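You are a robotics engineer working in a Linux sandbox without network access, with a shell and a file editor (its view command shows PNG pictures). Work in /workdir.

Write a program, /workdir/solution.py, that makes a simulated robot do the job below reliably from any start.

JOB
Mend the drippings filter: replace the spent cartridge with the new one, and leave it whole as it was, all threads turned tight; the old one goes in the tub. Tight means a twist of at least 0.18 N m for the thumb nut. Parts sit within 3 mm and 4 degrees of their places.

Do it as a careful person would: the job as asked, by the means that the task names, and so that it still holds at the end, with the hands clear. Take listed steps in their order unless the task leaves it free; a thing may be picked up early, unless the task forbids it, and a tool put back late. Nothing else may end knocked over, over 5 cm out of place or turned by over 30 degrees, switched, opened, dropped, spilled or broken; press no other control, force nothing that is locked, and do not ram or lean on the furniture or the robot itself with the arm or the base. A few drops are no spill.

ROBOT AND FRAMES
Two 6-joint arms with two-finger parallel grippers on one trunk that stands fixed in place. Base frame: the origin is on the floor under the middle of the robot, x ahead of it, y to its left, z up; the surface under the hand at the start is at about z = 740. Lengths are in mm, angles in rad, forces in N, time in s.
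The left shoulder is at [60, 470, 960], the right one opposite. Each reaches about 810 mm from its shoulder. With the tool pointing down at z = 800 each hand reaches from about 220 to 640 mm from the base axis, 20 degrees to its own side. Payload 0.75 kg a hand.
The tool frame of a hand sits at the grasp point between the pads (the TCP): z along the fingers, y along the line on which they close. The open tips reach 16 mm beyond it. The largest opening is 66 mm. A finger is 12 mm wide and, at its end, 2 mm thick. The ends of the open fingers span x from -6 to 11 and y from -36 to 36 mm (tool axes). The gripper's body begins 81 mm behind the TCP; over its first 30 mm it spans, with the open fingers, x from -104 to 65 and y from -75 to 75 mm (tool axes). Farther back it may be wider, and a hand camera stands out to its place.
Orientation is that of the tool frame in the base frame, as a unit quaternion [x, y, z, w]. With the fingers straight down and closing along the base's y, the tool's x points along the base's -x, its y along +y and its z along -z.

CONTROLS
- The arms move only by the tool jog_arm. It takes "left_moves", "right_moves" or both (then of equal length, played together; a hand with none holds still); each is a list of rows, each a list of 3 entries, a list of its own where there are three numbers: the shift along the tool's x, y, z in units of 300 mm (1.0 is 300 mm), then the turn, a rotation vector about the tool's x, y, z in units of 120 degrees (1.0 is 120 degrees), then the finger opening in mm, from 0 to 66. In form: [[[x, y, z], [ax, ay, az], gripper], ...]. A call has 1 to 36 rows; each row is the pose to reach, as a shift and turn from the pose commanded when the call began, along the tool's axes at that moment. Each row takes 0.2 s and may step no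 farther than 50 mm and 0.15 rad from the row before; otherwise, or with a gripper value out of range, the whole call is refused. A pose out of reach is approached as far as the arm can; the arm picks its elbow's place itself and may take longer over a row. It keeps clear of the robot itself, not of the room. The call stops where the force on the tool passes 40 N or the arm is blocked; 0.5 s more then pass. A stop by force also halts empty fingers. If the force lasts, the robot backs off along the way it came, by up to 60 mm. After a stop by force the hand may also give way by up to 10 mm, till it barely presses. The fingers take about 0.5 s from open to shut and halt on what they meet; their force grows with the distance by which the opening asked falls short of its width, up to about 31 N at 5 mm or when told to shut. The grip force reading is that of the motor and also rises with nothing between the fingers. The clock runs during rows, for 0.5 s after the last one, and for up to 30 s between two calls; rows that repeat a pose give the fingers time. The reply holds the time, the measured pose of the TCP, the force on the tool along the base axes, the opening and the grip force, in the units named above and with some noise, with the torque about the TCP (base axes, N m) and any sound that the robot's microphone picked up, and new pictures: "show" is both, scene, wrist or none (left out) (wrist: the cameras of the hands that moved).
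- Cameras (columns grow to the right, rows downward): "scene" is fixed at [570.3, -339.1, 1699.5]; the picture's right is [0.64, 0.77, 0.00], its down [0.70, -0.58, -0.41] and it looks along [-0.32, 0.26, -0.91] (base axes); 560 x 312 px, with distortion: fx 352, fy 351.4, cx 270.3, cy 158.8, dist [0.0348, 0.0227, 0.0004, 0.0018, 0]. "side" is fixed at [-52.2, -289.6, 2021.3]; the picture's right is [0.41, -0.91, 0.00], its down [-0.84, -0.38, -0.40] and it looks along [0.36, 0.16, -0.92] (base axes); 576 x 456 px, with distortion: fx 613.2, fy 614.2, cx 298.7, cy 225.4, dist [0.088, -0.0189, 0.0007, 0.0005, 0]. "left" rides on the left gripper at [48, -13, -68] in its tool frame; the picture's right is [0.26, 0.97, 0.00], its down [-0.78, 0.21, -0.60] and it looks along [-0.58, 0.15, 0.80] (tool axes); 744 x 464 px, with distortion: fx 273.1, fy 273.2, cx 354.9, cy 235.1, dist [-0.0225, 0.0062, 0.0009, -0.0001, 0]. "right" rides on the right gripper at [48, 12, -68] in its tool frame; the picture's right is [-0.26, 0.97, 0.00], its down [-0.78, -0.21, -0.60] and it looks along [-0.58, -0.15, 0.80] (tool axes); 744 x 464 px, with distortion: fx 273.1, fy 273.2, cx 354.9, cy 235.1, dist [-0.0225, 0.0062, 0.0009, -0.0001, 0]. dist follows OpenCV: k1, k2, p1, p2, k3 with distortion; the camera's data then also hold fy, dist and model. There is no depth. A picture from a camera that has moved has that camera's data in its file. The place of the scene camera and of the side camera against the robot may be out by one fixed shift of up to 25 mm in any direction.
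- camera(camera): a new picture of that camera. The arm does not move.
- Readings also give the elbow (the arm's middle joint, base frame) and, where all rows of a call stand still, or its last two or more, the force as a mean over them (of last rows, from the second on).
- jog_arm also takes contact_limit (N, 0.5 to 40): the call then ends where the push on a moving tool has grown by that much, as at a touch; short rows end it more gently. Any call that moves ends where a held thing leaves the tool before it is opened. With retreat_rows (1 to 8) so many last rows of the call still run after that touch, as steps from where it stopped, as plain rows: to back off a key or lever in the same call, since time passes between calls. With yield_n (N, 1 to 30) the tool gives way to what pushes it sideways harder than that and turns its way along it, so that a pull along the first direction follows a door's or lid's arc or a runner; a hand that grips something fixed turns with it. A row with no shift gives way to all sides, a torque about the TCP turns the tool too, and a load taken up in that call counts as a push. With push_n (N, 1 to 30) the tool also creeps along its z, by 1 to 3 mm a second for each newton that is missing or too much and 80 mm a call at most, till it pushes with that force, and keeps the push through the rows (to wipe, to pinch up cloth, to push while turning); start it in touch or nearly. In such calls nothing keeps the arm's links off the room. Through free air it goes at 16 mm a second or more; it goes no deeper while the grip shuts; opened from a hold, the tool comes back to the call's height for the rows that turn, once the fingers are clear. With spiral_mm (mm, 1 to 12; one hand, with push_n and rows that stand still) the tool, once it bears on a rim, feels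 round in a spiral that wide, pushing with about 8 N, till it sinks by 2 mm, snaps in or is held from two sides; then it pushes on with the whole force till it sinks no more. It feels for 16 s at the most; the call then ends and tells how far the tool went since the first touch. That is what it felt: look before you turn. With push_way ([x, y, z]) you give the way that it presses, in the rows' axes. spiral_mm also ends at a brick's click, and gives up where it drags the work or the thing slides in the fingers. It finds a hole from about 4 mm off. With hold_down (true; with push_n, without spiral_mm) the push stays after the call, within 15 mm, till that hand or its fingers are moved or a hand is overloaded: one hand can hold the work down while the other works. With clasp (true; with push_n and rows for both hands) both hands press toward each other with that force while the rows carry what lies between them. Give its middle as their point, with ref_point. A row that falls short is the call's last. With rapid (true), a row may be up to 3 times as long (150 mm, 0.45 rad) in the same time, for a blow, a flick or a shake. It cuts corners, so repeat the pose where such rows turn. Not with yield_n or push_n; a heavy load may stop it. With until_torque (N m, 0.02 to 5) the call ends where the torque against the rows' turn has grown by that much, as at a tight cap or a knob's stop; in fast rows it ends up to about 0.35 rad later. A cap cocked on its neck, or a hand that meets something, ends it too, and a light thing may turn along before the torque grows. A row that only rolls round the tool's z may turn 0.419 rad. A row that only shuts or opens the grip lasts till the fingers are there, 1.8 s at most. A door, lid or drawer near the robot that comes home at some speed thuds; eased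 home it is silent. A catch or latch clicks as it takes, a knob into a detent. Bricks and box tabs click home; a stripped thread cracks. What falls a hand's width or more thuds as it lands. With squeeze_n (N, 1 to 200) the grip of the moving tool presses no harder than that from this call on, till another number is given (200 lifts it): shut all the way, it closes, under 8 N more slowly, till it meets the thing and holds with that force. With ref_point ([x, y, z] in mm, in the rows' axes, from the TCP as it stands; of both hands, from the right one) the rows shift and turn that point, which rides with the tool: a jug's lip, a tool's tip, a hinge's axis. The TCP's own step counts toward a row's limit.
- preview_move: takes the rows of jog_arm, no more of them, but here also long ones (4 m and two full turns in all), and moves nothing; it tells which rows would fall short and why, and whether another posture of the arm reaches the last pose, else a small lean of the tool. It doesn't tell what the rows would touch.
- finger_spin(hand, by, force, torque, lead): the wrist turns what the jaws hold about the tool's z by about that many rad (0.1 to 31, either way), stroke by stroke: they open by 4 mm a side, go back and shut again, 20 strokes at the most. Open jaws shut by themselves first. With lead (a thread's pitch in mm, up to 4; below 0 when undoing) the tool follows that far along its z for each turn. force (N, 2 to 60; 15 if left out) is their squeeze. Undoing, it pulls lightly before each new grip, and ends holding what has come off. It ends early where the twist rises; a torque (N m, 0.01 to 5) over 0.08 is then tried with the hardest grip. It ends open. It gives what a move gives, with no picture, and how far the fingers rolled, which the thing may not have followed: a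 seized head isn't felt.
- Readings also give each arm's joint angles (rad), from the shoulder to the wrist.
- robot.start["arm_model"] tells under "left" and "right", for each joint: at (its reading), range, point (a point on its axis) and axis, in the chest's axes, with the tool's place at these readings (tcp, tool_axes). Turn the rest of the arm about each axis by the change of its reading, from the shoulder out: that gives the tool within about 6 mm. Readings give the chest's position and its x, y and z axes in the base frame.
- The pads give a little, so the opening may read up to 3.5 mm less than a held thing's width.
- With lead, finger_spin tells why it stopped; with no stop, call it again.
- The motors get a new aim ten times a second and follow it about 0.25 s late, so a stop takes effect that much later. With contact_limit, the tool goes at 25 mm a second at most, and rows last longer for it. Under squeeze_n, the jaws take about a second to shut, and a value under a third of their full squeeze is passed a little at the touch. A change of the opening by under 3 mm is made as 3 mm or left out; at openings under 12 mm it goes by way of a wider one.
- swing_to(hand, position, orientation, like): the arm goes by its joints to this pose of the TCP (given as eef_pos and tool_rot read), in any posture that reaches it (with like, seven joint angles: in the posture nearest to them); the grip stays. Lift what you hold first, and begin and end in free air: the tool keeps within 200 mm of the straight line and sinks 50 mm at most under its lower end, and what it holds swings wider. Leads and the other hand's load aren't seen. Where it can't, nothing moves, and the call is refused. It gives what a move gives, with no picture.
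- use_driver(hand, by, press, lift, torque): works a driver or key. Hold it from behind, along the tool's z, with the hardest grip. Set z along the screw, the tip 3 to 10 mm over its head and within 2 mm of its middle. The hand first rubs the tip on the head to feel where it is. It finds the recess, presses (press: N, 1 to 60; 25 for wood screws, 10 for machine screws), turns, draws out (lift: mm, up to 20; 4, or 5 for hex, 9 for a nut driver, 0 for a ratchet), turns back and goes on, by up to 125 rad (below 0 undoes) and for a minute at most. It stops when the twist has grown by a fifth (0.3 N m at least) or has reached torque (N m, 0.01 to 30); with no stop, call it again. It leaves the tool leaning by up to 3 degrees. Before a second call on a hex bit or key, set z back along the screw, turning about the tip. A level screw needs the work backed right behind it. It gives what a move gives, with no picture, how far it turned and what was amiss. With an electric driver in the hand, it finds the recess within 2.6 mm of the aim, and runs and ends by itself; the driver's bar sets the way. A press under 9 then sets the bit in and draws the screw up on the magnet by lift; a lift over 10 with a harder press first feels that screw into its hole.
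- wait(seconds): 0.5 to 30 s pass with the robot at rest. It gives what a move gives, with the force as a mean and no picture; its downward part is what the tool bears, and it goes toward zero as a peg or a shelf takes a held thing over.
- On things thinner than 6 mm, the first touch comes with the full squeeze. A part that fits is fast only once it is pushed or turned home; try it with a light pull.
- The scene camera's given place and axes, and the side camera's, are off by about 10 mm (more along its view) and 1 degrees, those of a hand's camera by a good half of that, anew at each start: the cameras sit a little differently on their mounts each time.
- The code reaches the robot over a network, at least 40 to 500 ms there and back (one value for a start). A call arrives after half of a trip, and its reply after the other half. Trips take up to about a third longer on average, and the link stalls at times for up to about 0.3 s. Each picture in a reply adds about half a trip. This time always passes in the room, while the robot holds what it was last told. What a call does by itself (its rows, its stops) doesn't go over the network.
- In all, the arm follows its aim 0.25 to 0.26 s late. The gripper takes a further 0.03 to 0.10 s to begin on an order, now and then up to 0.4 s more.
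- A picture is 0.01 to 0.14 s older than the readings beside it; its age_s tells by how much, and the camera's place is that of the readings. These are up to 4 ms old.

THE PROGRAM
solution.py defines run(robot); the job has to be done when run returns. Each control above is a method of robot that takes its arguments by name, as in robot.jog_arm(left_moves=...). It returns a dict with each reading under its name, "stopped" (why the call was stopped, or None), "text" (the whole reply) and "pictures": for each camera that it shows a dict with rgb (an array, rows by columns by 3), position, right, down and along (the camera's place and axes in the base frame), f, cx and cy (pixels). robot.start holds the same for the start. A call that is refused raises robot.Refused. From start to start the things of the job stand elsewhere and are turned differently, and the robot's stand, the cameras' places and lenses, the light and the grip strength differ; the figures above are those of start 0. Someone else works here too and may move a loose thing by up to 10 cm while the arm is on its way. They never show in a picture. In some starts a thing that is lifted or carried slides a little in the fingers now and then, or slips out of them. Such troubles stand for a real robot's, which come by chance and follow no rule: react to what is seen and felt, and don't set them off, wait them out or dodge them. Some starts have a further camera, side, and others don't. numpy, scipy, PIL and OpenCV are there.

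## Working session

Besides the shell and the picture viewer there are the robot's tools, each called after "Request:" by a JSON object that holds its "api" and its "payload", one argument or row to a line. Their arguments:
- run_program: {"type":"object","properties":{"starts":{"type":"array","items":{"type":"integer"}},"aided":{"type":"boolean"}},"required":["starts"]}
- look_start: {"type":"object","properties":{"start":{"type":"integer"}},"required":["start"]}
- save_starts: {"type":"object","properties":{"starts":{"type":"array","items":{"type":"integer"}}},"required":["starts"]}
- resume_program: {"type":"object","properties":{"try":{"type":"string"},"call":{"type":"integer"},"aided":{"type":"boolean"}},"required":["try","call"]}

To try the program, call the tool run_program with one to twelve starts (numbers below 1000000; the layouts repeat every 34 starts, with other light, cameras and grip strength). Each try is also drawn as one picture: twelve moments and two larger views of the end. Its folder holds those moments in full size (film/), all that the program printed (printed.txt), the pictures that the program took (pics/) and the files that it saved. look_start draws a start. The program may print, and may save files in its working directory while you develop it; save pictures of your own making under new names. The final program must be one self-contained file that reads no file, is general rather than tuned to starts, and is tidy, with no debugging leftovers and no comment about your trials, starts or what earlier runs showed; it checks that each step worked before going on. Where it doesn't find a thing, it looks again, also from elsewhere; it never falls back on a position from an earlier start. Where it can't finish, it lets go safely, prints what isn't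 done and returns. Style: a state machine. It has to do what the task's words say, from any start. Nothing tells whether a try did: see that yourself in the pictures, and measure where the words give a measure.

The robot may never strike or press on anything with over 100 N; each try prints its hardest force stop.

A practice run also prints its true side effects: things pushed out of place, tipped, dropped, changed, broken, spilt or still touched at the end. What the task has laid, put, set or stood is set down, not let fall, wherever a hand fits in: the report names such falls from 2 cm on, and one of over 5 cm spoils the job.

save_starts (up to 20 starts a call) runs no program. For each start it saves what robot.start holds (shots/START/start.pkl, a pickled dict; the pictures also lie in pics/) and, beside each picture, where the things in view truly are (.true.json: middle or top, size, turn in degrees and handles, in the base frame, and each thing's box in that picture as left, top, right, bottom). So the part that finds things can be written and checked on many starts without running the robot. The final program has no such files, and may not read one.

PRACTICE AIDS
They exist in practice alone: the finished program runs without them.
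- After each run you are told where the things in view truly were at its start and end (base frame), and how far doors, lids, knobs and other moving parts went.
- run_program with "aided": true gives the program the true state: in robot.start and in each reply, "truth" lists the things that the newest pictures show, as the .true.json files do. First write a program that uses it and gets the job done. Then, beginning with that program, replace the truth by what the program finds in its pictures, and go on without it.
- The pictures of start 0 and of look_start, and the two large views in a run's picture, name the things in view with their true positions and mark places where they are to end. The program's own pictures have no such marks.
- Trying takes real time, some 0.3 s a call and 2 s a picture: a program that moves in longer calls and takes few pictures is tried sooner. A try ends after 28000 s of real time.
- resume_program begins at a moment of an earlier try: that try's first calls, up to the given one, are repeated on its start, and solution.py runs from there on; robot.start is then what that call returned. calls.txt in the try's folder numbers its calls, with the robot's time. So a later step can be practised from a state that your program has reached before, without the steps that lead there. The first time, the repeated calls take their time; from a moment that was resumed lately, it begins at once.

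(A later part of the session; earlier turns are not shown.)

```bash
cd /workdir && cat src/20_arm.py
```

```text
# ------------------------------------------------------------------ the arms

def pointing(yaw, lean=0.0):
    """Tool axes with the fingers down, their tips leant toward yaw and the camera behind (degrees)."""
    return turn(np.multiply.outer(np.radians(yaw), UP)) @ turn([0, -math.radians(lean), 0]) @ np.diag([-1.0, 1.0, -1.0])


def between(a, b, step, degrees):
    """Frames on the straight way from a to b, with b as the last."""
    rotation = turn_of(a.R.T @ b.R)
    count = max(1, math.ceil(max(np.linalg.norm(b.p - a.p) / step, math.degrees(np.linalg.norm(rotation)) / degrees)))
    return [Frame(a.p + (b.p - a.p) * k / count, a.R @ turn(rotation * k / count)) for k in range(1, count + 1)]


def beyond(excess, scale):
    """A cost that sets in where a limit is passed."""
    return (np.maximum(excess, 0) / scale) ** 2


class Chain:
    """The six joints of an arm: waist, shoulder, elbow, forearm roll, wrist pitch, wrist roll."""

    def __init__(self, model, chest):
        self.used = [j for j, axis in enumerate(model["axis"]) if any(axis)]
        self.at = np.array(model["at"])[self.used]
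        self.range = np.array(model["range"])[self.used]
        self.points = np.array(model["point"])[self.used] @ chest.R.T + chest.p
        self.axes = unit(np.array(model["axis"])[self.used]) @ chest.R.T
        self.tool = chest @ Frame(np.array(model["tcp"]), turn(turn_of(np.array(model["tool_axes"]).T)))
        self.shoulder = self.points[1]
        upper = self.points[2] - self.shoulder
        self.upper, self.fore = np.linalg.norm(upper), np.linalg.norm(self.points[4] - self.points[2])
        self.hand = np.linalg.norm(self.tool.p - self.points[4])
        self.lowest = math.atan2(upper[2], np.cross(self.axes[1], UP) @ upper) + self.at[1] - self.range[1, 1]

    def links(self, q):
        """The tool's frame, and each joint's point and axis."""
        frame, points, axes = Frame(np.zeros(3), np.eye(3)), [], []
        for point, axis, R in zip(self.points, self.axes, turn(self.axes * (q - self.at)[:, None])):
            points.append(frame.p + frame.R @ point)
            axes.append(frame.R @ axis)
            frame = frame @ Frame(point - R @ point, R)
        return frame @ self.tool, np.array(points), np.array(axes)

    def forward(self, q):
        return self.links(q)[0]

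    def jacobian(self, q, point=None):
        """Shift of a point that rides with the tool (the TCP if left out) and the tool's turn, per joint."""
        tool, points, axes = self.links(q)
        return np.vstack([np.cross(axes, (tool.p if point is None else point) - points).T, axes.T])

    def weight(self, q):
        """Torque of the links' weight on each joint."""
        tool, points, axes = self.links(q)
        masses = ((2, points[1:3].mean(0), 0.8), (3, points[[2, 4]].mean(0), 0.7), (5, tool.p - 120 * tool.R[:, 2], 0.9))
        return sum(-9.81e-3 * mass * np.cross(axes, middle - points)[:, 2] * (np.arange(6) < carriers)
                   for carriers, middle, mass in masses)

    def inverse(self, goal, q):
        q = np.array(q, float)
        for _ in range(40):
            tool, points, axes = self.links(q)
            miss = np.r_[goal.p - tool.p, 200 * turn_of(goal.R @ tool.R.T)]
            if np.abs(miss).max() < 0.01:
                break
            J = np.vstack([np.cross(axes, tool.p - points).T, 200 * axes.T])
            step = np.linalg.solve(J.T @ J + 4 * np.eye(6), J.T @ miss)
            q += step * min(1, 0.3 / np.abs(step).max())
            q[2] = max(q[2], STRAIGHT_ELBOW)
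        return q

    def stretch(self, tool):
        """Distance from the shoulder to the wrist."""
        return np.linalg.norm(tool.p - self.hand * tool.R[..., 2] - self.shoulder, axis=-1)

    def spare(self, tool):
        """How many degrees the shoulder has left to its limit, and the wrist to being straight."""
        reach = tool.p - self.hand * tool.R[..., 2] - self.shoulder
        stretch, out = np.linalg.norm(reach, axis=-1), unit(reach * [1, 1, 0])
        rise = np.arcsin(reach[..., 2] / stretch)
        bend = np.arccos(np.clip(stretch / (self.upper + self.fore), 0, 1))
        dip = np.arctan2(-tool.R[..., 2, 2], (tool.R[..., 2] * out).sum(-1))
        return np.degrees(rise + bend - self.lowest), np.degrees(rise - bend + dip)

    def strain(self, tool):
        """How awkward tool frames are: infinite where the elbow, the shoulder or the wrist would be at its end."""
        stretch, (shoulder, wrist) = self.stretch(tool), self.spare(tool)
        cost = beyond(stretch - 540, 30) + beyond(stretch - FULL_STRETCH, 2)
        cost += beyond(10 - shoulder, 5) + beyond(35 - wrist, 10)
        return np.where((stretch > FULL_STRETCH + 16) | (shoulder < 3.5) | (wrist < 18), np.inf, cost)


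STRAIGHT_ELBOW = 0.27
EASY_STRETCH, FULL_STRETCH = 590, 600.5
JOINT_STEP = np.array([0.08, 0.06, 0.08, 0.12, 0.12, 0.14])
JOINT_STILL = np.radians([0.03, 0.06, 0.06, 0.1, 0.08, 0.15])
JOINT_SCATTER = np.radians([0.13, 0.25, 0.35, 0.15, 0.25, 0.2])
JOINT_GIVE = np.radians([0.3, 0.19, 0.25, 1.2, 1.0, 5.0])
NOMINAL_MOUNT = {"left": Frame(np.array([47.6, -12.5, -67.8]), turn(turn_of(np.array(
                     [[0.2565, 0.9665, 0], [-0.7755, 0.2058, -0.597], [-0.577, 0.1531, 0.8022]]).T))),
                 "right": Frame(np.array([47.6, 12.5, -67.8]), turn(turn_of(np.array(
                     [[-0.2565, 0.9665, 0], [-0.7755, -0.2058, -0.597], [-0.577, -0.1531, 0.8022]]).T)))}


class Link:
    """The robot and its newest readings."""

    def __init__(self, robot):
        self.robot, self.state = robot, dict(robot.start)

    def call(self, control, **arguments):
        reply = getattr(self.robot, control)(**arguments)
        self.state.update(reply)
        return reply


class Arm:
    """One arm, moved in true base coordinates: it allows for its joints' reading errors, sag and friction."""

    def __init__(self, link, name):
        self.link, self.name = link, name
        self.side = 1 if name == "left" else -1
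        axes = turn(turn_of(np.array(link.state["chest axes"]).T))
        self.chain = Chain(link.state["arm_model"][name], Frame(np.array(link.state["chest position"], float), axes))
        self.mount = NOMINAL_MOUNT[name]
        self.errors = np.zeros(6)
        self.opening = 66.0
        self.undo = -np.sign(self.chain.axes[5] @ self.chain.tool.R[:, 2])
        self.rest = Frame(np.array([240, 380 * self.side, 1090.0]), pointing(-15 * self.side))
        self.friction = np.zeros((2, 6))
        self.owed = np.zeros(6)  # the last small turn of the joints that stuck
        self.doubt = np.diag(np.r_[np.zeros(6), [0.002] * 6, [0.001] * 6] ** 2)
        self.find_aim()

    # readings

    def reading(self, what):
        return self.link.state[f"{self.name}_{what}"]

    @property
    def q(self):
        """The joints' readings, sharpened by the finer reading of the tool's position."""
        q = np.array(self.reading("joint angles"))[self.chain.used]
        J = np.vstack([self.chain.jacobian(q)[:3] / 0.1, np.eye(6) / 0.0006])
        miss = np.r_[(self.reading("eef_pos") - self.chain.forward(q).p) / 0.1, np.zeros(6)]
        return q + np.linalg.lstsq(J, miss, rcond=None)[0]

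    @property
    def gap(self):
        return self.reading("finger_gap")

    @property
    def push(self):
        """The upward force on the tool, with the joints' friction in it."""
        return self.reading("wrist_force")[2]

    @property
    def tool(self):
        return self.true_tool(self.q, self.errors)

    def true_tool(self, q, errors):
        return self.chain.forward(q + errors + self.bend(q))

    def joints_for(self, tool, seed):
        q = self.chain.inverse(tool, seed + self.errors)
        return q - self.errors - self.bend(q)

    def bend(self, q):
        """How far the hand's weight bends the wrist beyond its readings."""
        return self.chain.weight(q) * [0, 0, 0, 0.017, 0.017, 0]

    def azimuth(self, point):
        way = point - self.chain.shoulder
        return np.degrees(np.arctan2(way[..., 1], way[..., 0]))

    def eased(self, tool):
        """A frame in free air brought into easy reach, by leaning the fingers in or out or else by drawing back."""
        out = unit((tool.p - self.chain.shoulder) * [1, 1, 0])
        outward = turn(np.cross(out, UP) * 0.02)
        for _ in range(90):
            too_far, too_straight = self.chain.stretch(tool) > EASY_STRETCH, self.chain.spare(tool)[1] < 20
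            if too_far and (too_straight or tool.R[:, 2] @ out > 0.55):
                tool = tool.shifted(-5 * out)
            elif too_far or too_straight:
                tool = Frame(tool.p, (outward if too_far else outward.T) @ tool.R)
            else:
                break
        return tool

    def reachable(self, tool, tip=np.zeros(3)):
        """A frame leant outward about a point that rides with the tool, by as little as brings it within reach."""
        pivot = tool.p + tool.R @ tip
        lean = max(0, self.chain.stretch(tool) - FULL_STRETCH) / self.chain.hand
        R = turn(np.cross(unit((pivot - self.chain.shoulder) * [1, 1, 0]), UP) * lean)
        return Frame(pivot + R @ (tool.p - pivot), R @ tool.R)

    # seeing

    def picture(self):
        return self.send([self.aim], show="wrist")["pictures"][self.name]

    def view_of(self, picture):
        tool = self.tool
        view = View(picture, tool @ self.mount)
        for side in (-1, 1):
            for body in FINGER_BODIES:
                view.hide(finger_points(body, self.gap, side) @ tool.R.T + tool.p)
        return view

    def look(self):
        return self.view_of(self.picture())

    def facing(self, point, yaw, lean, far):
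        """The tool frame from which the camera sees a point between the fingers, far mm off."""
        R = pointing(yaw, lean)
        return Frame(point - unit(R @ [-48, 0, 85]) * far - R @ self.mount.p, R)

    def lookout(self, point, yaw, lean, far):
        """A frame in easy reach that faces a point, from farther off if need be; yaw counts from the arm's way."""
        while far < 420:
            frame = self.facing(point, self.azimuth(point) + yaw, lean, far)
            if self.chain.stretch(frame) < EASY_STRETCH:
                return frame
            yaw, lean, far = 0.9 * yaw, min(lean + 3, 25), far + 10
        return None

    def overviews(self):
        """High frames that between them show this arm's half of the table."""
        return [Frame(np.array([290, 200 * self.side, 1110.0]), pointing(-yaw * self.side, 25)) for yaw in (45, 15, 75)]

    # the aim: the joint angles that the motors have been told, which the robot doesn't report

    def dead_band(self, q):
        """How far each joint's aim leads it when it turns down, and when it turns up."""
        weight = self.chain.weight(q)
        middle = -weight * np.radians([0, 0.19, 0.105, 0.8, 0.5, 0]) + self.friction[0]
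        half = np.radians([0.14, 0.51 + 0.09 * abs(weight[1]), 0.44, 0.05, 0.22, 0.16]) + self.friction[1]
        return np.array([middle - half, middle + half])

    def lead(self, q, way):
        low, high = self.dead_band(q)
        return (low + high) / 2 + way * (high - low) / 2

    def find_aim(self):
        """Guesses the aim anew, after the robot has set it by itself."""
        q = self.q
        self.aim = q + self.lead(q, 0)
        spread = self.chain.jacobian(q, self.chain.shoulder) * (self.lead(q, 1) - self.lead(q, 0) + 0.003)
        self.doubt[:6], self.doubt[:, :6] = 0, 0
        self.doubt[:6, :6] = spread @ spread.T

    def learn_aim(self, way):
        """A Kalman step on the aim and the dead bands, from where the joints that turned came to rest."""
        q, moved = self.q, way != 0
        to_joints = np.linalg.inv(self.chain.jacobian(self.aim, self.chain.shoulder))
        H = np.hstack([-to_joints, np.eye(6), np.diag(way)])[moved]
        self.doubt += np.diag(np.r_[[0.05] * 3, [1e-4] * 3, [3e-4] * 6, [1e-4] * 6] ** 2)
        spread = H @ self.doubt @ H.T + np.diag(JOINT_SCATTER[moved] ** 2)
        limit = 2.5 * np.sqrt(np.diag(spread))
        gain = self.doubt @ H.T @ np.linalg.inv(spread)
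        change = gain @ np.clip((self.aim - q - self.lead(q, way))[moved], -limit, limit)
        self.doubt -= gain @ H @ self.doubt
        self.aim = self.aim + to_joints @ change[:6]
        self.friction += change[6:].reshape(2, 6)

    # moving

    def jog(self, steps, **options):
        rows = [[(step.p / 300).tolist(), (turned / math.radians(120)).tolist(), float(self.opening)]
                for step, turned in steps]
        return self.link.call("jog_arm", **{f"{self.name}_moves": rows}, **options)

    def send(self, aims, **options):
        """Takes the joints' aims through a list of values."""
        start, frames = self.chain.forward(self.aim), []
        for aim in aims:
            frames += between(frames[-1] if frames else start, self.chain.forward(aim), 48, 8.3)
        steps = [start.inverse() @ frame for frame in frames]
        turns = [turn_of(step.R) for step in steps]
        if len(aims) > 1 and (len(frames) > 36 or np.linalg.norm(turns, axis=1).max() > 2.8):
            reply = self.send(aims[:len(aims) // 2], **options)
            return reply if reply["stopped"] else self.send(aims[len(aims) // 2:], **options)
        reply = self.jog(zip(steps, turns), **options)
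        self.aim = np.array(aims[-1])
        if reply["stopped"] or "out of reach" in reply["text"]:
            self.find_aim()
        return reply

    def follow(self, frames, free=True):
        """Takes the tool through frames, with each joint's aim leading it across its dead band."""
        q = last = first = self.q
        lead, way, aims, self.owed = self.aim - q, np.zeros(6), [], np.zeros(6)
        for frame in frames:
            q = self.joints_for(frame, q)
            moved = np.abs(q - last) > JOINT_STILL
            way = np.where(moved, np.sign(q - last), way)
            last = np.where(moved, q, last)
            aims.append(last + np.where(way == 0, lead, self.lead(q, way)))
            aims[-1][2] = max(aims[-1][2], STRAIGHT_ELBOW)
        reply = self.send(aims)
        if free and not reply["stopped"]:
            self.learn_aim(way * (np.abs(self.q - first) > 0.004))
        return reply

    def go(self, *goals, step=35.0, free=True):
        """Straight from frame to frame, gently at both ends; False if the robot stopped on the way."""
        fine, effort, q = [], [], self.q
        for goal in goals:
            fine += between(fine[-1] if fine else self.tool, goal, step / 4, 1.7)
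        for frame in fine:
            last, q = q, self.joints_for(frame, q)
            effort.append(max(1 / 4, np.abs((q - last) / JOINT_STEP).max()))
        effort = np.cumsum(effort)
        count = math.ceil(effort[-1]) + (effort[-1] > 1)
        speed = np.minimum(1, np.minimum(np.arange(count) + 1, count - np.arange(count)) / 2)
        picks = np.searchsorted(effort, np.cumsum(speed) / speed.sum() * effort[-1] - 1e-9)
        return not self.follow([fine[k] for k in picks], free)["stopped"]

    def miss(self, goal, tip):
        """From a point that rides with the tool to where it would be with the tool at a goal."""
        tool = self.tool
        return goal.p + goal.R @ tip - tool.p - tool.R @ tip

    def nudge(self, goal, tip, loose_z=1.5):
        """A small move by the few joints that serve best, as each joint that turns adds its scatter."""
        q, tool = self.q, self.tool
        weight = 1 / np.r_[0.3, 0.3, loose_z, np.radians([0.6, 0.6, 3])]
        J = self.chain.jacobian(q + self.errors, tool.p + tool.R @ tip) * weight[:, None]
        want = np.r_[self.miss(goal, tip), turn_of(goal.R @ tool.R.T)] * weight
        choices = []
        for moving in itertools.product((0, 1), repeat=6):
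            step = np.linalg.lstsq(J * moving, want, rcond=None)[0] * moving
            choices.append((np.sum((J @ step - want) ** 2) + np.sum((0.5 * J * JOINT_SCATTER * moving) ** 2), step))
        step = min(choices[1:], key=lambda choice: choice[0])[1]
        step += self.owed * (step * self.owed > 0)
        if not self.turn_joints(step)["stopped"]:
            turned = np.abs(self.q - q)
            self.owed = np.clip(step, -0.006, 0.006) * (turned < 0.3 * np.abs(step))
            self.learn_aim(np.sign(step) * (turned > 0.002))

    def turn_joints(self, step):
        q = self.q
        aim = q + step + self.lead(q, np.sign(step))
        aim[2] = max(aim[2], STRAIGHT_ELBOW)
        return self.send([aim])

    def arc(self, tip):
        """How a point that rides with the tool moves as the shoulder alone turns."""
        tool = self.tool
        return self.chain.jacobian(self.q + self.errors, tool.p + tool.R @ tip)[:3, 1]

    def dip(self, depth, tip):
        """Lowers a point on the tool by the shoulder alone, so that it doesn't scatter sideways."""
        self.turn_joints(np.eye(6)[1] * -depth / self.arc(tip)[2])

    def settle(self, goal, within, tip=np.zeros(3), height=1.5, tries=6):
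        """Nudges the tool till a point on it is within so many mm of its goal, level and in height."""
        for attempt in range(tries + 1):
            off = self.miss(goal, tip)
            leans = degrees_between(self.tool.R[:, 2], goal.R[:, 2])
            if math.hypot(*off[:2]) < within and abs(off[2]) < height and leans < 1.4:
                return True
            if attempt == 0 and leans >= 1.4:
                self.go(goal)
            elif attempt < tries:
                self.nudge(goal, tip, 0.3 * height / within)
        return False

    def press(self, q, newtons):
        """Holds the joints about q and bears down on what the tool touches."""
        torque = self.chain.jacobian(q)[2] * -newtons / 1000
        aim = q + JOINT_GIVE * torque + self.lead(q, np.sign(torque) * (np.abs(torque) > 0.3))
        aim[5] = self.aim[5]
        return self.send([(aim + self.aim) / 2, aim])

    def relax(self):
        """Takes the strain out of the arm, so that nothing springs when the fingers open."""
        q = self.q
        return self.send([np.r_[(q + self.lead(q, 0))[:5], self.aim[5]]])

    @property
    def rolled(self):
        """The last joint's aim, counted the way that undoes a screw under the fingers."""
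        return self.undo * self.aim[5]

    def roll(self, to, step=0.41, pause=0, **options):
        """Turns the last joint alone, and then stands still for so many rows."""
        by = to - self.rolled
        count = max(1, math.ceil(abs(by) / step))
        still = Frame(np.zeros(3), np.eye(3))
        reply = self.jog([(still, -UP * by * min(1, k / count)) for k in range(1, count + pause + 1)], **options)
        self.aim = np.r_[self.aim[:5], self.undo * to]
        if reply["stopped"]:
            self.find_aim()
        return reply

    def grip(self, opening, squeeze=200):
        self.opening = opening
        self.send([self.aim] * 2, squeeze_n=squeeze)
        return self.gap
```

```bash
cd /workdir && cat src/30_parts.py src/40_world.py
```

```text
# ------------------------------------------------------------------ the filter's parts

@dataclass(frozen=True)
class Grip:
    """A way to hold a part."""
    band: float         # the height over the part's foot at which the fingers take it
    pad: tuple          # where that point of its axis then lies, in the left tool's frame
    width: float        # the fingers' gap when they hold it
    opening: float
    leans: tuple = (0, 15, 30, 40)
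    easy_lean: float = 25
    yaws: tuple = (0, -15, 15, -30, 30, -45, 45, -60, 60, -80, 80, -105, 105)

    def tool(self, foot, R, side):
        """The tool's frame that holds the part when its foot is at a point."""
        return Frame(foot + self.band * UP - R @ (np.array(self.pad) * [1, side, 1]), R)

    def taking(self, place, yaw, lean, side):
        """The tool's frame that takes the part at a place; yaw and lean are as they would be with the part upright."""
        return Frame(place.p, swing(UP, place.a)) @ self.tool(np.zeros(3), pointing(yaw, lean), side)


@dataclass(frozen=True, eq=False)
class Part:
    """A part of the filter. Its own heights count from its foot; seat and entry from the crock's step."""
    name: str
    shape: Shape
    radius: float
    height: float
    seat: float         # where its foot is when it is in place
    entry: float        # where its foot is when it meets what guides it there
    grip: Grip

    @property
    def on_rod(self):
        return self.entry == ROD_TIP


STEP_HEIGHT, ROD_TIP, NUT_TRAVEL = 88.0, 64.0, 6.2
CROCK = Shape(((63, -8.2), (50.9, -8.2), (48.6, 0)), (), ((0, 62, -88, -8.2), (0, 48.5, -8, 0), (0, 27.6, 0, 5.5)))
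SEAL = Shape(((28.1, 5.1), (28.1, 0.2)))
CARTRIDGE = Shape(((26, 34), (26, 0.3), (26, 31), (3.8, 34)), ((26, 3, 31),), ((0, 25.5, 0, 34),))

LID = Part("filter lid",
           Shape(((58, 9.5), (13.7, 39.5), (14.7, 28.4)), ((14.3, 29, 39),),
                 ((0, 14, 29, 39), (0, 57.8, 8, 9.5), (0, 35, 8, 14))),
           58.5, 40, 97, 105, Grip(34, (3, 0, 4), 28.8, 56))
BASKET = Part("strainer basket",
              Shape(((58.4, 28.5), (47.7, 28.5), (43.5, 3), (7, 25.7), (6.8, 3)), ((7, 3.5, 25.5),),
                    ((47.7, 58.3, 25.5, 28.5), (0, 7, 3, 25.7), (45, 48, 0.5, 25.5), (0, 45, 0.5, 3))),
              58.5, 28.5, 76.5, 102, Grip(18, (3, 0, 6.5), 13.0, 38))
SLEEVE = Part("hopper sleeve",
              Shape(((54.4, 110), (53.1, 109.9), (51.8, 108.4), (54.7, 0.3), (52, 0.2)), ((54.4, 5, 105),),
                    ((51.9, 54.4, 0, 108.4),)),
              54.5, 110, -8.2, 0, Grip(102, (3, -53.3, 0), 3.2, 32, (0,), yaws=(-30, 0, 20, 40, 60, 90, 120)))
NUT = Part("thumb nut",
           Shape(((14.1, 14.5), (13.8, 5.8), (3.2, 15.2)), ((14, 6, 14),), ((0, 13.6, 5.8, 14.5),)),
           14.5, 15, 52, ROD_TIP, Grip(10, (3, 0, 7.5), 26.8, 48, (0, 15, 30), 4))
DISC = Part("clamp disc",
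            Shape(((28.2, 3.1), (28.3, 0.1), (11, 12), (11, 3.2)), ((11, 3.5, 11.5),), ((0, 27.8, 0, 3), (0, 10.8, 3, 12))),
            28.5, 12, 40, ROD_TIP, Grip(1.5, (3, 0, 4), 54.0, 66, (0,)))
BY_THE_HUB = Grip(8, (3.5, 0, 11.5), 21.6, 42, (0, 12, 25), 3)
SPENT = Part("spent cartridge", CARTRIDGE, 26.5, 34, 6, ROD_TIP, Grip(22, (3, 0, 5), 51.2, 66))
NEW = replace(SPENT, name="new cartridge")
RIGHTING = {part: replace(part.grip, band=band, leans=(lean,), easy_lean=lean)  # for what has fallen on its side
            for part, band, lean in ((SLEEVE, 106, 40), (SPENT, 19, 50), (NEW, 19, 50))}

WHOLE = (LID.shape.raised(LID.seat) + Shape(((63, -8.2), (55, -7.7)), (), ((0, 54.3, -8, 105),)) + CROCK.bulk())
TUB_RADIUS, TUB_FLOOR, TUB_HEIGHT = 88.0, 4.0, 40.0
LEAFLET_HALF, LEAFLET_BACK, LEAFLET_HEIGHT = 210.0, 135.0, 265.0
TABLE_ABOUT = 740.0
BLUE, YELLOW = 0.45, -0.6


# ------------------------------------------------------------------ finding things

def find_whole_filter(view):
    """The closed filter, by its blue lid; the place is that of the crock's step."""
    blue = ((view.tint() > BLUE) & (view.hidden == 0)).astype(np.uint8)
    _, _, stats, middles = cv2.connectedComponentsWithStats(blue)
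    for k in 1 + np.argsort(-stats[1:, cv2.CC_STAT_AREA])[:3]:
        guess = view.on_level(middles[k], TABLE_ABOUT + STEP_HEIGHT + LID.entry)[0] - 8 * UP
        if stats[k, cv2.CC_STAT_AREA] > 150 and np.linalg.norm(guess - view.frame.p) < 600:
            step = locate(LID.shape, Axis(guess, UP), view, (40, 30), 6, tries=6).place.raised(-LID.seat)
            fit = refine(WHOLE, step, [view], step, 10, 5, reaches=(9, 6, 4, 3, 2, 1.5))
            if fit.share > 0.6 and fit.count > 80:
                return fit.place
    return None


def find_tub(views, table, others=()):
    """The middle of the yellow tub's floor: upright lines through it are yellow at both ends in every view."""
    ends = np.array([level_grid(table + TUB_FLOOR), level_grid(table + TUB_HEIGHT)])
    votes = np.zeros(ends.shape[1:3])
    for view in views:
        yellow, seen = view.sample(view.tint(), view.project(ends)) < YELLOW, view.covers(ends, 900, others)
        near = (550 / np.linalg.norm(ends[1] - view.frame.p, axis=2)) ** 2
        votes += near * ((yellow & seen).all(0) * 1.0 - (~yellow & seen).any(0))
    votes = np.clip(votes, -1, 1).astype(np.float32)
    cells = np.mgrid[-104:105:CELL, -104:105:CELL].transpose(1, 2, 0)
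    best, middle = 0.4, None
    for yaw in np.radians(np.arange(0, 90, 6)):
        out = np.abs(cells @ turn(UP * yaw)[:2, :2]).max(2)
        inside, around = out < 60, (out > 64) & (out < 80)
        kernel = (2 * inside / inside.sum() - around / around.sum()) / 3
        score = cv2.filter2D(votes, -1, kernel.astype(np.float32), borderType=cv2.BORDER_CONSTANT)
        if score.max() > best:
            best, middle = score.max(), ends[0].reshape(-1, 3)[score.argmax()]
    return middle


def shows_tub(view, middle, others):
    """Whether what a view shows of the floor round a point is the tub's."""
    floor = ring(Axis(middle, UP), 42, 36)
    seen = view.covers(floor, others=others)
    return seen.sum() > 3 and np.mean(view.sample(view.tint(80), view.project(floor))[seen] < YELLOW / 2) > 0.8


def find_leaflet(views, table):
    """The frame at the middle of the leaning leaflet's foot, with x pointing behind it."""
    corners = np.array([(0, -LEAFLET_HALF, 1), (0, LEAFLET_HALF, 1), (LEAFLET_BACK, LEAFLET_HALF, LEAFLET_HEIGHT),
                        (LEAFLET_BACK, -LEAFLET_HALF, LEAFLET_HEIGHT)])
    sides = np.roll(corners, -1, 0) - corners
    outline = np.vstack([corners + sides * (k + 0.5) / 12 for k in range(12)])
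    tangents = np.tile(unit(sides), (12, 1))

    def best_of(middle, spans, steps, blur):
        x, y, yaws = (m + np.arange(-span, span + 1e-6, step) for m, span, step in zip(middle, spans, steps))
        feet = np.array([(a, b, table) for a in x for b in y])
        scores = np.zeros((len(yaws), len(feet)))
        for row, R in zip(scores, turn(np.outer(np.radians(yaws), UP))):
            for view in views:
                pixels, normals = view.normals(feet[:, None] + outline @ R.T, tangents @ R.T)
                row += (view.edge_score(pixels, normals, blur) * view.shows(pixels)).mean(1) / len(views)
        row, column = np.unravel_index(scores.argmax(), scores.shape)
        return (*feet[column, :2], yaws[row]), scores.max()

    rough, _ = best_of((580, 0, 0), (180, 252, 36), (10, 14, 3), 3)
    (x, y, yaw), score = best_of(rough, (9, 12, 2), (3, 4, 1), 1.5)
    return Frame(np.array([x, y, table]), turn(UP * math.radians(yaw))) if score > 0.15 else None


def find_bare_table(views, table):
    """A map of where some view shows a good patch of plain, light surface."""
    grid = level_grid(table)
    bare, near, patch = np.zeros(grid.shape[:2], np.uint8), np.ones((3, 3)), disc_of(36)
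    for view in views:
        top = view.sample(cv2.GaussianBlur(view.tone, (0, 0), 1.0), view.project(grid))
        rough = (cv2.dilate(top, near) - cv2.erode(top, near)).max(2)
        plain = view.covers(grid) & (rough < 0.055) & (top.mean(2) > 0.65)
        bare |= cv2.morphologyEx(plain.astype(np.uint8), cv2.MORPH_OPEN, patch)
    return bare


def disc_of(radius):
    size = 2 * round(radius / CELL) + 1
    return cv2.getStructuringElement(cv2.MORPH_ELLIPSE, (size, size))


def fit_joint_errors(arms, sightings):
    """Sets the arms' reading errors so that all sightings show one upright filter; gives its place."""
    def misses(values):
        errors, step = dict(zip(arms, values[3:].reshape(-1, 6))), values[:3]
        out = [values[3:] / math.radians(1.3), [(step[2] - STEP_HEIGHT - TABLE_ABOUT) / 3]]
        for arm, q, seen in sightings:
            place = arm.true_tool(q, errors[arm]) @ seen
            loose = 0.6 + np.linalg.norm(seen.at(LID.seat)) / 200
            out.append(np.r_[(place.at(LID.seat) - LID.seat * UP - step) / loose, place.a[:2] / math.radians(0.3)])
        return np.concatenate(out)

    arm, q, seen = sightings[0]
    start = np.concatenate([(arm.true_tool(q, arm.errors) @ seen).p] + [arm.errors for arm in arms])
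    values = least_squares(misses, start, loss="soft_l1", x_scale=[1] * 3 + [0.01] * (len(start) - 3)).x
    for arm, errors in zip(arms, values[3:].reshape(-1, 6)):
        arm.errors = errors
    return Axis(values[:3], UP)


# ------------------------------------------------------------------ the work place, and ways through it

class Where(Enum):
    FILTER = auto()
    TABLE = auto()
    TUB = auto()
    HAND = auto()
    LOST = auto()


@dataclass
class Move:
    """One carry of a part: by which grip and arm, how the tool is turned at both ends, and where to."""
    part: Part
    grip: Grip
    arm: Arm
    lean: float
    pick_yaw: float
    to: Where
    foot: np.ndarray
    put_yaw: float


HOVER = 42.0
RELAY_COST = 5.0
BODY_FRONT, BODY_TOP = 174.0, 856.0  # the hand has to keep before or over the robot's own base


def hand_points(opening):
    """Points on the hull of the fingers, the camera, the gripper's body and the wrist, in the tool's frame."""
    fingers = [(x, side * (opening / 2 + y), z) for side in (-1, 1) for x, y, z in
               ((-4, 3, 16), (10, 3, 16), (-14, 16, -15), (16, 16, -15), (-26, 25, -45), (26, 25, -45))]
    cross = [(x, y) for x in (-104, -70, -35, 0, 35, 65) for y in (-75, -40, 0, 40, 75) if abs(x) < 40 or abs(y) < 50]
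    body = [(x, y, z) for x, y in cross for z in (-81, -150)]
    wrist = [(x, y, -200) for x in (-45, 45) for y in (-45, 45)]
    return np.array(fingers + [(68, -35, -55), (68, 35, -55)] + body + wrist, float)


def foot_points(part, place):
    return np.vstack([ring(place, part.radius, 12), ring(place, part.radius / 2, 12), place.p])


class World:
    """What is known of the table and the things on it."""

    def __init__(self):
        self.table = TABLE_ABOUT
        self.filter = self.tub = self.leaflet = self.bare = None
        self.where = {part: Where.FILTER for part in (SPENT, DISC, NUT, SLEEVE, BASKET, LID)} | {NEW: Where.LOST}
        self.places = {}
        self.wanted = {NEW, SPENT}  # the parts round which the hand needs room
        self.failed = []            # part, arm, lean and yaw of each hold that didn't work
        self.dropped = set()
        self.askew = False          # whether the carried part has tipped in the fingers
        self.astray = {}            # how far each wide part has come to lie beside the crock's axis
        self.rise, self.tight, self.nut_free = 0.0, True, False

    def parts(self, where):
        return [part for part in self.where if self.where[part] is where]

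    def lose(self, part):
        self.places[part], self.where[part] = self.place(part), Where.LOST

    def last_seen(self, thing):
        if thing is Where.FILTER:
            return self.filter.p
        if thing is Where.TUB:
            return self.tub
        return np.r_[self.places[thing].p[:2], self.table] if thing in self.places else None

    def seat(self, part):
        return part.seat + self.rise * (part is NUT)

    def place(self, part):
        return self.filter.raised(self.seat(part)) if self.where[part] is Where.FILTER else self.places[part]

    def astray_under(self, part):
        """How far the wide part that bears this one lies beside the crock's axis."""
        return self.astray.get({BASKET: SLEEVE, LID: BASKET}.get(part), np.zeros(3))

    def perched(self):
        """Whether the clamp disc is parked on the thumb nut, where the fingers can reach well down round its rim."""
        return self.where[DISC] is Where.TABLE and self.places[DISC].p[2] > self.table + NUT.height / 2

    def lies(self, part):
        return self.where[part] is Where.TABLE and self.places[part].lies

    def grip(self, part):
        if self.lies(part):
            return RIGHTING[part]
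        return BY_THE_HUB if part is DISC and self.where[DISC] is Where.TABLE and not self.perched() else part.grip

    def top(self, without=None):
        """The filter's height over the crock's step."""
        return max([ROD_TIP] + [self.seat(part) + part.height for part in self.parts(Where.FILTER) if part is not without])

    def filter_shape(self):
        """The filter as it stands, without the edges of the parts that have play on the rod."""
        shape = CROCK + SEAL
        for part in self.parts(Where.FILTER):
            raised = part.shape.raised(self.seat(part))
            shape += raised.bulk() if part.on_rod else raised
        return shape

    def hiding(self, without=None):
        """Shapes and places of all that can hide a part."""
        things = [(part.shape, self.place(part)) for part in self.parts(Where.FILTER) + self.parts(Where.TABLE)
                  if part is not without]
        return things + [(CROCK, self.filter)]

    def post(self, part):
        """Foot, radius and height of an upright cylinder round a part on the table."""
        place = self.places[part]
        if place.lies:
            return place.at(part.height / 2) - part.radius * UP, math.hypot(part.radius, part.height / 2), 2 * part.radius
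        return place.p, part.radius, part.height

    def room(self, points, ignore=()):
        """How far points are from the robot and from everything on the table, but for the things to ignore."""
        posts = [self.post(part) for part in self.parts(Where.TABLE) if part not in ignore]
        if Where.FILTER not in ignore:
            posts += [(self.filter.p, 64, 0), (self.filter.p, 20, ROD_TIP)]
            posts += [(self.filter.p, part.radius, self.seat(part) + part.height) for part in self.parts(Where.FILTER)]
        if self.tub is not None and Where.TUB not in ignore:
            posts.append((self.tub, TUB_RADIUS, TUB_HEIGHT - TUB_FLOOR))
        x, y, z = np.moveaxis(points, -1, 0)
        room = np.minimum(np.maximum(x - BODY_FRONT, z - BODY_TOP), 200.0)
        for foot, radius, height in posts:
            room = np.minimum(room, np.maximum(np.hypot(x - foot[0], y - foot[1]) - radius, z - foot[2] - height))
        if self.leaflet is not None:
            x, y, z = np.moveaxis((points - self.leaflet.p) @ self.leaflet.R, -1, 0)
            before = (z * LEAFLET_BACK - x * LEAFLET_HEIGHT) / math.hypot(LEAFLET_BACK, LEAFLET_HEIGHT)
            room = np.minimum(room, np.max([before, np.abs(y) - LEAFLET_HALF, z - LEAFLET_HEIGHT], 0) - 8)
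        return room

    def route(self, arm, goal, load):
        """Frames on the straight way from the tool to a goal, raised where the hand or its load needs room."""
        frames = [arm.tool] + between(arm.tool, goal, 25, 8)
        along = np.linalg.norm([(frame.p - goal.p)[:2] for frame in frames], axis=1)
        ramps = 1.2 * np.maximum(np.abs(along - along[:, None]) - 26, 0)
        for _ in range(2):
            lifts = np.max([self.headroom(arm, frame, load) for frame in frames] - ramps, 1)
            frames = [arm.eased(frame.shifted(lift * UP)) for frame, lift in zip(frames, lifts)]
        return frames + [goal]

    def headroom(self, arm, frame, load):
        """How far a frame has to be raised for the hand and its load to be clear."""
        lifts = np.arange(0, 330, 8.0)
        points = frame.p + np.vstack([hand_points(arm.gap), load]) @ frame.R.T + lifts[:, None, None] * UP
        room = np.minimum(self.room(points), points[..., 2] - self.table).min(1)
        return lifts[np.argmax(np.minimum(room, 20))]

    # choosing arm, lean, turn and parking spot

    def awkward(self, part, grip, arm, lean, where, tool, yaws, lift=0):
        """What speaks against tool frames: the arm's strain there and higher up, a lack of room, and earlier failures."""
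        cost = np.maximum(arm.chain.strain(tool), arm.chain.strain(tool.shifted(lift * UP))) + (lean / grip.easy_lean) ** 2
        cost += 3 * sum(np.abs(yaws - yaw) < 8 for *hold, yaw in self.failed if hold == [part, arm, lean])
        near = np.isfinite(cost)
        points = tool.p[near, None] + hand_points(grip.opening) @ tool.R[near].transpose(0, 2, 1)
        room = self.room(points, (part, where) + (NUT,) * (part is DISC)).min(1)
        cost[near] += np.where(room < 4, np.inf, beyond(35 - room, 10))
        return cost

    def site(self, part, grip, arm, lean, where, feet):
        """For each place of a part's foot: the cost of the best grasp there, and that grasp's yaw."""
        lift = self.top(part) - part.seat + 4 if where is Where.FILTER else 0
        if where is Where.FILTER and part.on_rod:
            lift = ROD_TIP - part.seat + 3
        yaws = arm.azimuth(feet) + arm.side * np.array(grip.yaws)[:, None]
        tools = [grip.tool(feet, pointing(yaw, lean), arm.side) for yaw in yaws]
        costs = np.array([self.awkward(part, grip, arm, lean, where, tool, yaw, lift) + (offset / 70) ** 2
                          for tool, yaw, offset in zip(tools, yaws, grip.yaws)])
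        best = costs.argmin(0), np.arange(len(feet))
        return costs[best], yaws[best]

    def pick(self, part, grip, arm, lean):
        """The cost and yaw of the best grasp of a part where it is; one that lies is taken by its farther end."""
        place = self.place(part)
        if not self.lies(part):
            return [value[0] for value in self.site(part, grip, arm, lean, self.where[part], place.p[None])]
        options = []
        for end in (place, place.reversed(part.height)):
            yaw = math.degrees(math.atan2(end.a[1], end.a[0]))
            offset = (yaw - arm.azimuth(end.p) + 180) % 360 - 180
            tools = [grip.taking(end.raised(by), yaw, lean, arm.side) for by in (0, HOVER)]
            tools = Frame(np.array([tool.p for tool in tools]), np.array([tool.R for tool in tools]))
            cost = self.awkward(part, grip, arm, lean, Where.TABLE, tools, np.full(2, yaw)).max()
            options.append((cost + (offset / 70) ** 2 if abs(offset) < 125 else np.inf, yaw))
        return min(options)

    def spots(self, part):
        """Places where a part could be parked, and what speaks against each. The nut gets room for the disc on top."""
        wide = DISC if part is NUT else part
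        grid = level_grid(self.table)
        patch = disc_of(wide.radius + 15).astype(np.float32)
        clutter = cv2.filter2D(1.0 - self.bare.astype(np.float32), -1, patch / patch.sum())
        feet, clutter = grid[::4, ::4].reshape(-1, 3), clutter[::4, ::4].ravel()
        outline = feet[:, None] + foot_points(wide, Axis(np.zeros(3), UP))
        room = np.minimum(self.room(outline, (part,)), self.room(outline - 60 * UP, (part,))).min(1)
        cost = 25 * clutter + beyond(45 - room, 12) + np.linalg.norm(feet - self.filter.p, axis=1) / 400
        wanted = [self.places[other].p for other in self.parts(Where.TABLE) if other is not part and other in self.wanted]
        for foot in wanted + [self.tub] * (self.where[SPENT] is not Where.TUB):
            apart = np.linalg.norm((feet - foot)[:, :2], axis=1) - wide.radius
            cost += beyond((160 if part.height > 60 else 80) - apart, 12)
        usable = (room > 15) & (clutter < 0.3) & (feet[:, 0] > 280 + wide.radius / 2) & (np.abs(feet[:, 1]) < 500 - wide.radius)
        if part is DISC and self.where[NUT] is Where.TABLE and self.where[DISC] is not Where.TABLE and not self.askew:
            return np.vstack([feet[usable], self.places[NUT].at(NUT.height)]), np.r_[cost[usable] + 30, 0]
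        return feet[usable], cost[usable]

    def plan(self, part, to, arms, last_move):
        """The best next move of a part: straight to where it is to go, or else onto the table on the way there."""
        source = self.where[part]
        home = Where.TUB if part is SPENT else Where.FILTER
        end = self.tub if home is Where.TUB else self.filter.at(part.seat)
        feet, against = self.spots(part)
        grip = last_move.grip if source is Where.HAND else self.grip(part)
        holds = {(each, arm, lean): (self.site(part, each, arm, lean, Where.TABLE, feet),
                                     self.site(part, each, arm, lean, home, end[None]))
                 for each in {grip, part.grip} for arm in arms for lean in each.leans}
        onward = np.min([stop[0] + final[0] for (each, *_), (stop, final) in holds.items() if each == part.grip], 0)
        options = []
        for arm, lean in itertools.product(arms, grip.leans):
            stop, final = holds[grip, arm, lean]
            if source is not Where.HAND:
                first, yaw = self.pick(part, grip, arm, lean)
                first += 0.5 * (last_move is None or arm is not last_move.arm)
            else:
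                first, yaw = 0 if (arm, lean) == (last_move.arm, last_move.lean) else np.inf, last_move.pick_yaw
            if to is not Where.TABLE and grip not in RIGHTING.values():
                options.append((first + final[0][0], Move(part, grip, arm, lean, yaw, to, end, final[1][0])))
            if len(feet):
                total = first + stop[0] + against + onward + RELAY_COST
                k = total.argmin()
                options.append((total[k], Move(part, grip, arm, lean, yaw, Where.TABLE, feet[k], stop[1][k])))
        cost, move = min(options, key=lambda option: option[0], default=(np.inf, None))
        return move if np.isfinite(cost) else None

    def make_room(self, part, to, arms, last_move):
        """A move that takes another part out of the way of one that can't be got at: one that helps, or the nearest."""
        def hindrance(other):
            self.where[other] = Where.HAND
            helps = self.plan(part, to, arms, last_move) is not None
            self.where[other] = Where.TABLE
            return 1000 * helps - apart[other]

        self.wanted.add(part)
        apart = {other: np.linalg.norm((self.places[other].p - self.place(part).p)[:2]) - other.radius
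                 for other in self.parts(Where.TABLE) if other is not part and not (other is NUT and self.perched())}
        near = sorted((other for other in apart if apart[other] < 130), key=hindrance, reverse=True)
        return next(filter(None, (self.plan(other, Where.TABLE, arms, last_move) for other in near)), None)
```

```bash
cd /workdir && sed -n 1,330p src/50_job.py
```

```text
# ------------------------------------------------------------------ the job

class State(Enum):
    SURVEY = auto()
    CHOOSE = auto()
    SEARCH = auto()
    APPROACH = auto()
    UNSCREW = auto()
    GRASP = auto()
    SET_DOWN = auto()
    MOUNT = auto()
    RELEASE = auto()
    TIGHTEN = auto()
    RECOVER = auto()
    FINISH = auto()
    GIVE_UP = auto()
    DONE = auto()


class Stopped(Exception):
    """The robot broke off a move, or the fingers don't hold what they should."""


ASSEMBLY = (NEW, DISC, NUT, SLEEVE, BASKET, LID)
MOST_SETBACKS, MOST_REPEATS = 30, 5
STROKE, THREAD_PITCH, SPIN_HEIGHT, SPIN_OPENING = 2.6, 1.0, 18.5, 42
SLIPPING_SQUEEZE, FULL_SQUEEZE = 16, 200
TIGHT, AMPLE = 0.26, 0.31  # twists as read, with the wrist's friction in them
CREEP = 0.6                # how far the wide parts shift toward the arm as they seat
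OVER_ALL = 275.0           # the fingers' height over the table that clears whatever stands on it


class Job:
    """The state machine. Each state is a method that returns the next state."""

    def __init__(self, robot):
        self.link = Link(robot)
        self.arms = [Arm(self.link, name) for name in ("left", "right")]
        self.world = World()
        self.arm = None       # the arm that is out over the table
        self.move = None      # the carry under way
        self.held = None      # the carried part's place in the tool's frame
        self.missing = None   # the filter or the tub, while it isn't where it was
        self.redo = None      # a part that has to come off the filter again
        self.setbacks = []
        self.failure = None   # why the job is being given up

    def run(self):
        state = State.SURVEY
        while state is not State.DONE:
            state = self.step(state)

    def step(self, state):
        try:
            return getattr(self, state.name.lower())()
        except (Stopped, self.link.robot.Refused) as trouble:
            return self.setback(str(trouble), State.RECOVER)

    def setback(self, why, state=State.CHOOSE):
        self.setbacks.append(why)
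        too_often = self.setbacks.count(why) > MOST_REPEATS or len(self.setbacks) > MOST_SETBACKS
        return State.GIVE_UP if too_often or self.failure else state

    def lose(self, thing):
        if thing in (Where.FILTER, Where.TUB):
            self.missing = thing
        else:
            self.world.lose(thing)
        return self.setback(f"the {thing.name.lower()} isn't where it was")

    # moving

    def go(self, *goals, **options):
        if not self.arm.go(*goals, **options):
            raise Stopped(self.link.state["stopped"])
        self.check_hold()

    def holds(self):
        width = self.move.grip.width
        return abs(self.arm.gap - width) < min(4, 0.6 * width)

    def check_hold(self):
        if self.held and not self.holds():
            raise Stopped(f"the {self.move.part.name} left the fingers")

    def travel(self, goal):
        load = foot_points(self.move.part, self.held) if self.held else np.zeros((0, 3))
        self.go(*self.world.route(self.arm, self.arm.eased(goal), load))

    def rise(self, by, step=20):
        self.go(self.arm.eased(self.arm.tool.shifted(by * UP)), step=step)

    def close_in(self, goal, axis=UP):
        """Brings the open fingers in round a part, along its axis."""
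        arm = self.arm
        above = (arm.tool.p - goal.p) @ axis
        if above > 5:
            arm.settle(arm.reachable(goal.shifted(above * axis)), 2.5, height=4, tries=3)
            self.go(arm.reachable(goal), step=10)
        arm.settle(arm.reachable(goal), 0.9, tries=3)

    def use(self, arm):
        """Gives the table to one arm, or to none."""
        if self.arm is not None and self.arm is not arm:
            self.arm.opening = 66
            self.travel(self.arm.rest)
        self.arm = arm

    def let_go(self):
        """Opens the fingers and draws them straight up."""
        self.arm.relax()
        self.arm.grip(self.move.grip.opening)
        self.held, self.world.askew = None, False
        self.rise(HOVER)

    def grasping(self, place, yaw):
        return self.move.grip.taking(place, yaw, self.move.lean, self.arm.side)

    def holding(self, place):
        """The tool's frame that has the held part at a place."""
        R = pointing(self.move.put_yaw, self.move.lean)
        R = swing(R @ self.held.a, place.a) @ R
        return self.arm.reachable(Frame(place.p - R @ self.held.p, R), self.held.p)

    def height_over(self, place):
        return ((self.arm.tool @ self.held).p - place.p) @ place.a

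    def tips_below(self):
        """How far the fingertips reach below the held part's foot."""
        return max(0, TIP - self.held.p[2])

    def lower(self, place, step, lowest):
        """Lowers the held part toward a place, step by step, till it bears on something; gives its height then."""
        asked = height = self.height_over(place)
        pushes = [self.arm.push]
        while asked > lowest:
            asked, last = max(asked - (step if height - asked < 4 else 4), lowest), height
            self.go(self.holding(place.raised(asked)), step=6, free=False)
            height = self.height_over(place)
            pushes.append(self.arm.push)
            if pushes[-1] > max(15, min(pushes[-3:]) + 8) or (height - asked >= 4 and last - height < 2):
                break
        return height

    # seeing

    def carried(self):
        return [(self.move.part.shape, self.arm.tool @ self.held)] if self.held else []

    def see_filter(self, view, within):
        world = self.world
        fit = locate(world.filter_shape(), Axis(world.filter.p, UP), view, within, 0.35, self.carried())
        if fit.good:
            world.filter = fit.place
        return fit.good

    def see(self, part, view, within):
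        """Finds a part anew near its known place, and gives what is amiss: the part, the filter under it, or nothing."""
        world = self.world
        mounted = world.where[part] is Where.FILTER
        if mounted and not self.see_filter(view, within):
            return Where.FILTER
        expected = world.place(part) if mounted or world.lies(part) else Axis(world.place(part).p, UP)
        fit = locate(part.shape, expected, view, (3, 2.5) if mounted else within, 1.2, world.hiding(part) + self.carried())
        if not fit.good:
            return part
        world.places[part] = fit.place
        if part is NUT and mounted:
            world.rise = (fit.place.p - world.filter.p) @ world.filter.a - NUT.seat
        return None

    def see_held(self, view, slid=-2.5):
        """Measures how the part sits in the fingers, where it may have slid."""
        tool = self.arm.tool
        fit = locate(self.move.part.shape, (tool @ self.held).raised(slid), view, (5, 7.5), 1.5)
        if fit.good:
            self.held = tool.inverse() @ fit.place

    def sees_tipped(self, view):
        """Whether the held part has turned about the line between the pads."""
        tool, band = self.arm.tool, self.move.grip.band
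        place = tool @ self.held
        axes = turn(np.outer(np.radians([0, -20, 20, -45, 45]), tool.R[:, 1])) @ place.a
        fits = [locate(self.move.part.shape, Axis(place.at(band + 3) - band * a, a), view, (4, 6), 8, tries=3) for a in axes]
        level = [fit.share for fit in fits if degrees_between(fit.place.a, place.a) < 9]
        return any(fit.good and fit.share > max(level, default=0) + 0.1 for fit in fits)

    def spot(self, shape, views, scans, others, taken):
        """Where the views agree on a shape, away from the places that are taken; each scan comes with its level."""
        fits = [fit for view in views for search, level in scans for fit in search(shape, view, level, others)
                if fit.sure and all(np.linalg.norm((fit.place.p - foot)[:2]) > 25 for foot in taken)]
        votes = [sum(other.share - 0.4 for other in fits if np.linalg.norm(other.place.p - fit.place.p) < 20)
                 + fit.count / 1e4 for fit in fits]
        return fits[np.argmax(votes)].place if fits else None

    def spot_part(self, part, views):
        world = self.world
        under = [NUT] * (part is DISC)
        taken = [world.places[other].p for other in world.parts(Where.TABLE) + world.parts(Where.TUB) if other not in under]
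        scans = [(scan, world.table)] + [(scan, world.table + other.height) for other in under]
        scans += [(scan_lying, world.table)] * (part in world.dropped and part in RIGHTING)
        place = self.spot(part.shape, views, scans, world.hiding(), taken + [world.filter.p])
        if place:
            in_tub = world.tub is not None and np.linalg.norm(place.p - world.tub) < 55
            world.where[part], world.places[part] = Where.TUB if in_tub else Where.TABLE, place
        return bool(place)

    # SURVEY: the cameras' mounts, the arms' errors, and what is where

    def survey(self):
        world, shots, sightings = self.world, [], []

        def shoot(frame):
            self.go(frame)
            shots.append((self.arm, self.arm.q, self.arm.look()))
            return shots[-1][2]

        for self.arm in self.arms:
            self.go(self.arm.rest)
        for self.arm in self.arms:
            self.calibrate()
            for frame in self.arm.overviews():
                view = shoot(frame)
                world.filter = world.filter or find_whole_filter(view)
                if world.filter:
                    break
            self.go(self.arm.rest)
        for self.arm in self.arms if world.filter else ():
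            for yaw, lean, far in ((35, 15, 200), (0, 0, 160), (-35, 15, 200)):
                frame = self.arm.lookout(world.filter.p + (LID.entry + 10) * UP, yaw, lean, far)
                step = frame and find_whole_filter(shoot(frame))
                if step:
                    world.filter = step
                    sightings.append((self.arm, self.arm.q, self.arm.tool.inverse() @ step))
            self.go(self.arm.rest)
        self.arm = None
        if not sightings:
            world.filter = None
            return self.setback("the filter wasn't found", State.SURVEY)
        world.filter = fit_joint_errors(self.arms, sightings)
        for arm, q, view in shots:
            view.frame = arm.true_tool(q, arm.errors) @ arm.mount
        views = [view for _, _, view in shots]
        world.table = world.filter.p[2] - STEP_HEIGHT
        world.bare = find_bare_table(views, world.table)
        world.leaflet = find_leaflet(views, world.table)
        world.tub = find_tub(views, world.table, world.hiding())
        self.missing = Where.TUB if world.tub is None else None
        self.spot_part(NEW, views)
        return State.CHOOSE

    def calibrate(self):
        arm = self.arm
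        for yaw in (25, 0, 50):
            self.go(Frame(np.array([270, 290 * arm.side, 1090.0]), pointing(-yaw * arm.side)))
            shots = [(arm.grip(opening), arm.picture()) for opening in (44, 66)]
            arm.mount, share = find_mount(NOMINAL_MOUNT[arm.name], [(picture, gap) for gap, picture in shots[::-1]])
            if share > 0.8:
                break

    # CHOOSE: the next part, and how to carry it

    def next_step(self):
        world = self.world
        if self.held and (self.missing or self.redo or self.failure):
            return self.move.part, Where.TABLE
        if self.redo and world.where[self.redo] is Where.FILTER:
            return self.redo, Where.TABLE
        if world.where[SPENT] is Where.FILTER:
            part = self.move.part if self.held else max(world.parts(Where.FILTER), key=lambda part: part.seat + part.height)
            return part, Where.TUB if part is SPENT else Where.TABLE
        if world.where[SPENT] is not Where.TUB:
            return SPENT, Where.TUB
        for part in ASSEMBLY:
            if world.where[part] is not Where.FILTER or (part is NUT and not world.tight):
                return part, Where.FILTER
        return None, None

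    def choose(self):
        world = self.world
        if world.bare is None:
            return State.SURVEY
        if not self.held and (self.missing or world.parts(Where.LOST)):
            return State.SEARCH
        part, to = self.next_step()
        if part is None:
            return State.FINISH
        move = world.plan(part, to, self.arms, self.move)
        if move is None:
            move = None if self.held else world.make_room(part, to, self.arms, self.move)
            if self.setback(f"the {part.name} is out of reach") is State.GIVE_UP or move is None:
                return State.GIVE_UP
        self.move = move
        return self.put_state() if self.held else State.APPROACH

    def put_state(self):
        return State.MOUNT if self.move.to is Where.FILTER else State.SET_DOWN

    # SEARCH: for what has been moved or dropped, first round its last place and then all over the table

    def search(self):
        world = self.world
        thing = self.missing or world.parts(Where.LOST)[0]
        views = []
        for arm, frame in self.lookouts(world.last_seen(thing)):
            if self.arm is not None and self.arm.tool.p[2] < world.table + OVER_ALL - 10:
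                self.rise(world.table + OVER_ALL - self.arm.tool.p[2], step=35)
            self.use(arm)
            arm.opening = 66
            frame = frame.shifted(max(0, world.table + OVER_ALL - frame.p[2]) * UP)
            self.travel(frame.shifted(world.headroom(arm, frame, np.zeros((0, 3))) * UP))
            views.append(arm.look())
            if len(views) > 1 and self.recognise(thing, views[-3:]):
                return State.CHOOSE
        return self.setback(f"the {thing.name.lower()} wasn't found")

    def lookouts(self, point):
        arms = self.arms if point is None else sorted(self.arms, key=lambda arm: np.linalg.norm(point - arm.chain.shoulder))
        for arm in arms:
            near = [arm.lookout(point, yaw, 0, 380) for yaw in (25, -25, 0) if point is not None]
            for frame in near + arm.overviews():
                if frame:
                    yield arm, frame

    def recognise(self, thing, views):
        world = self.world
        if thing is Where.TUB:
            tub = find_tub(views, world.table, world.hiding())
```

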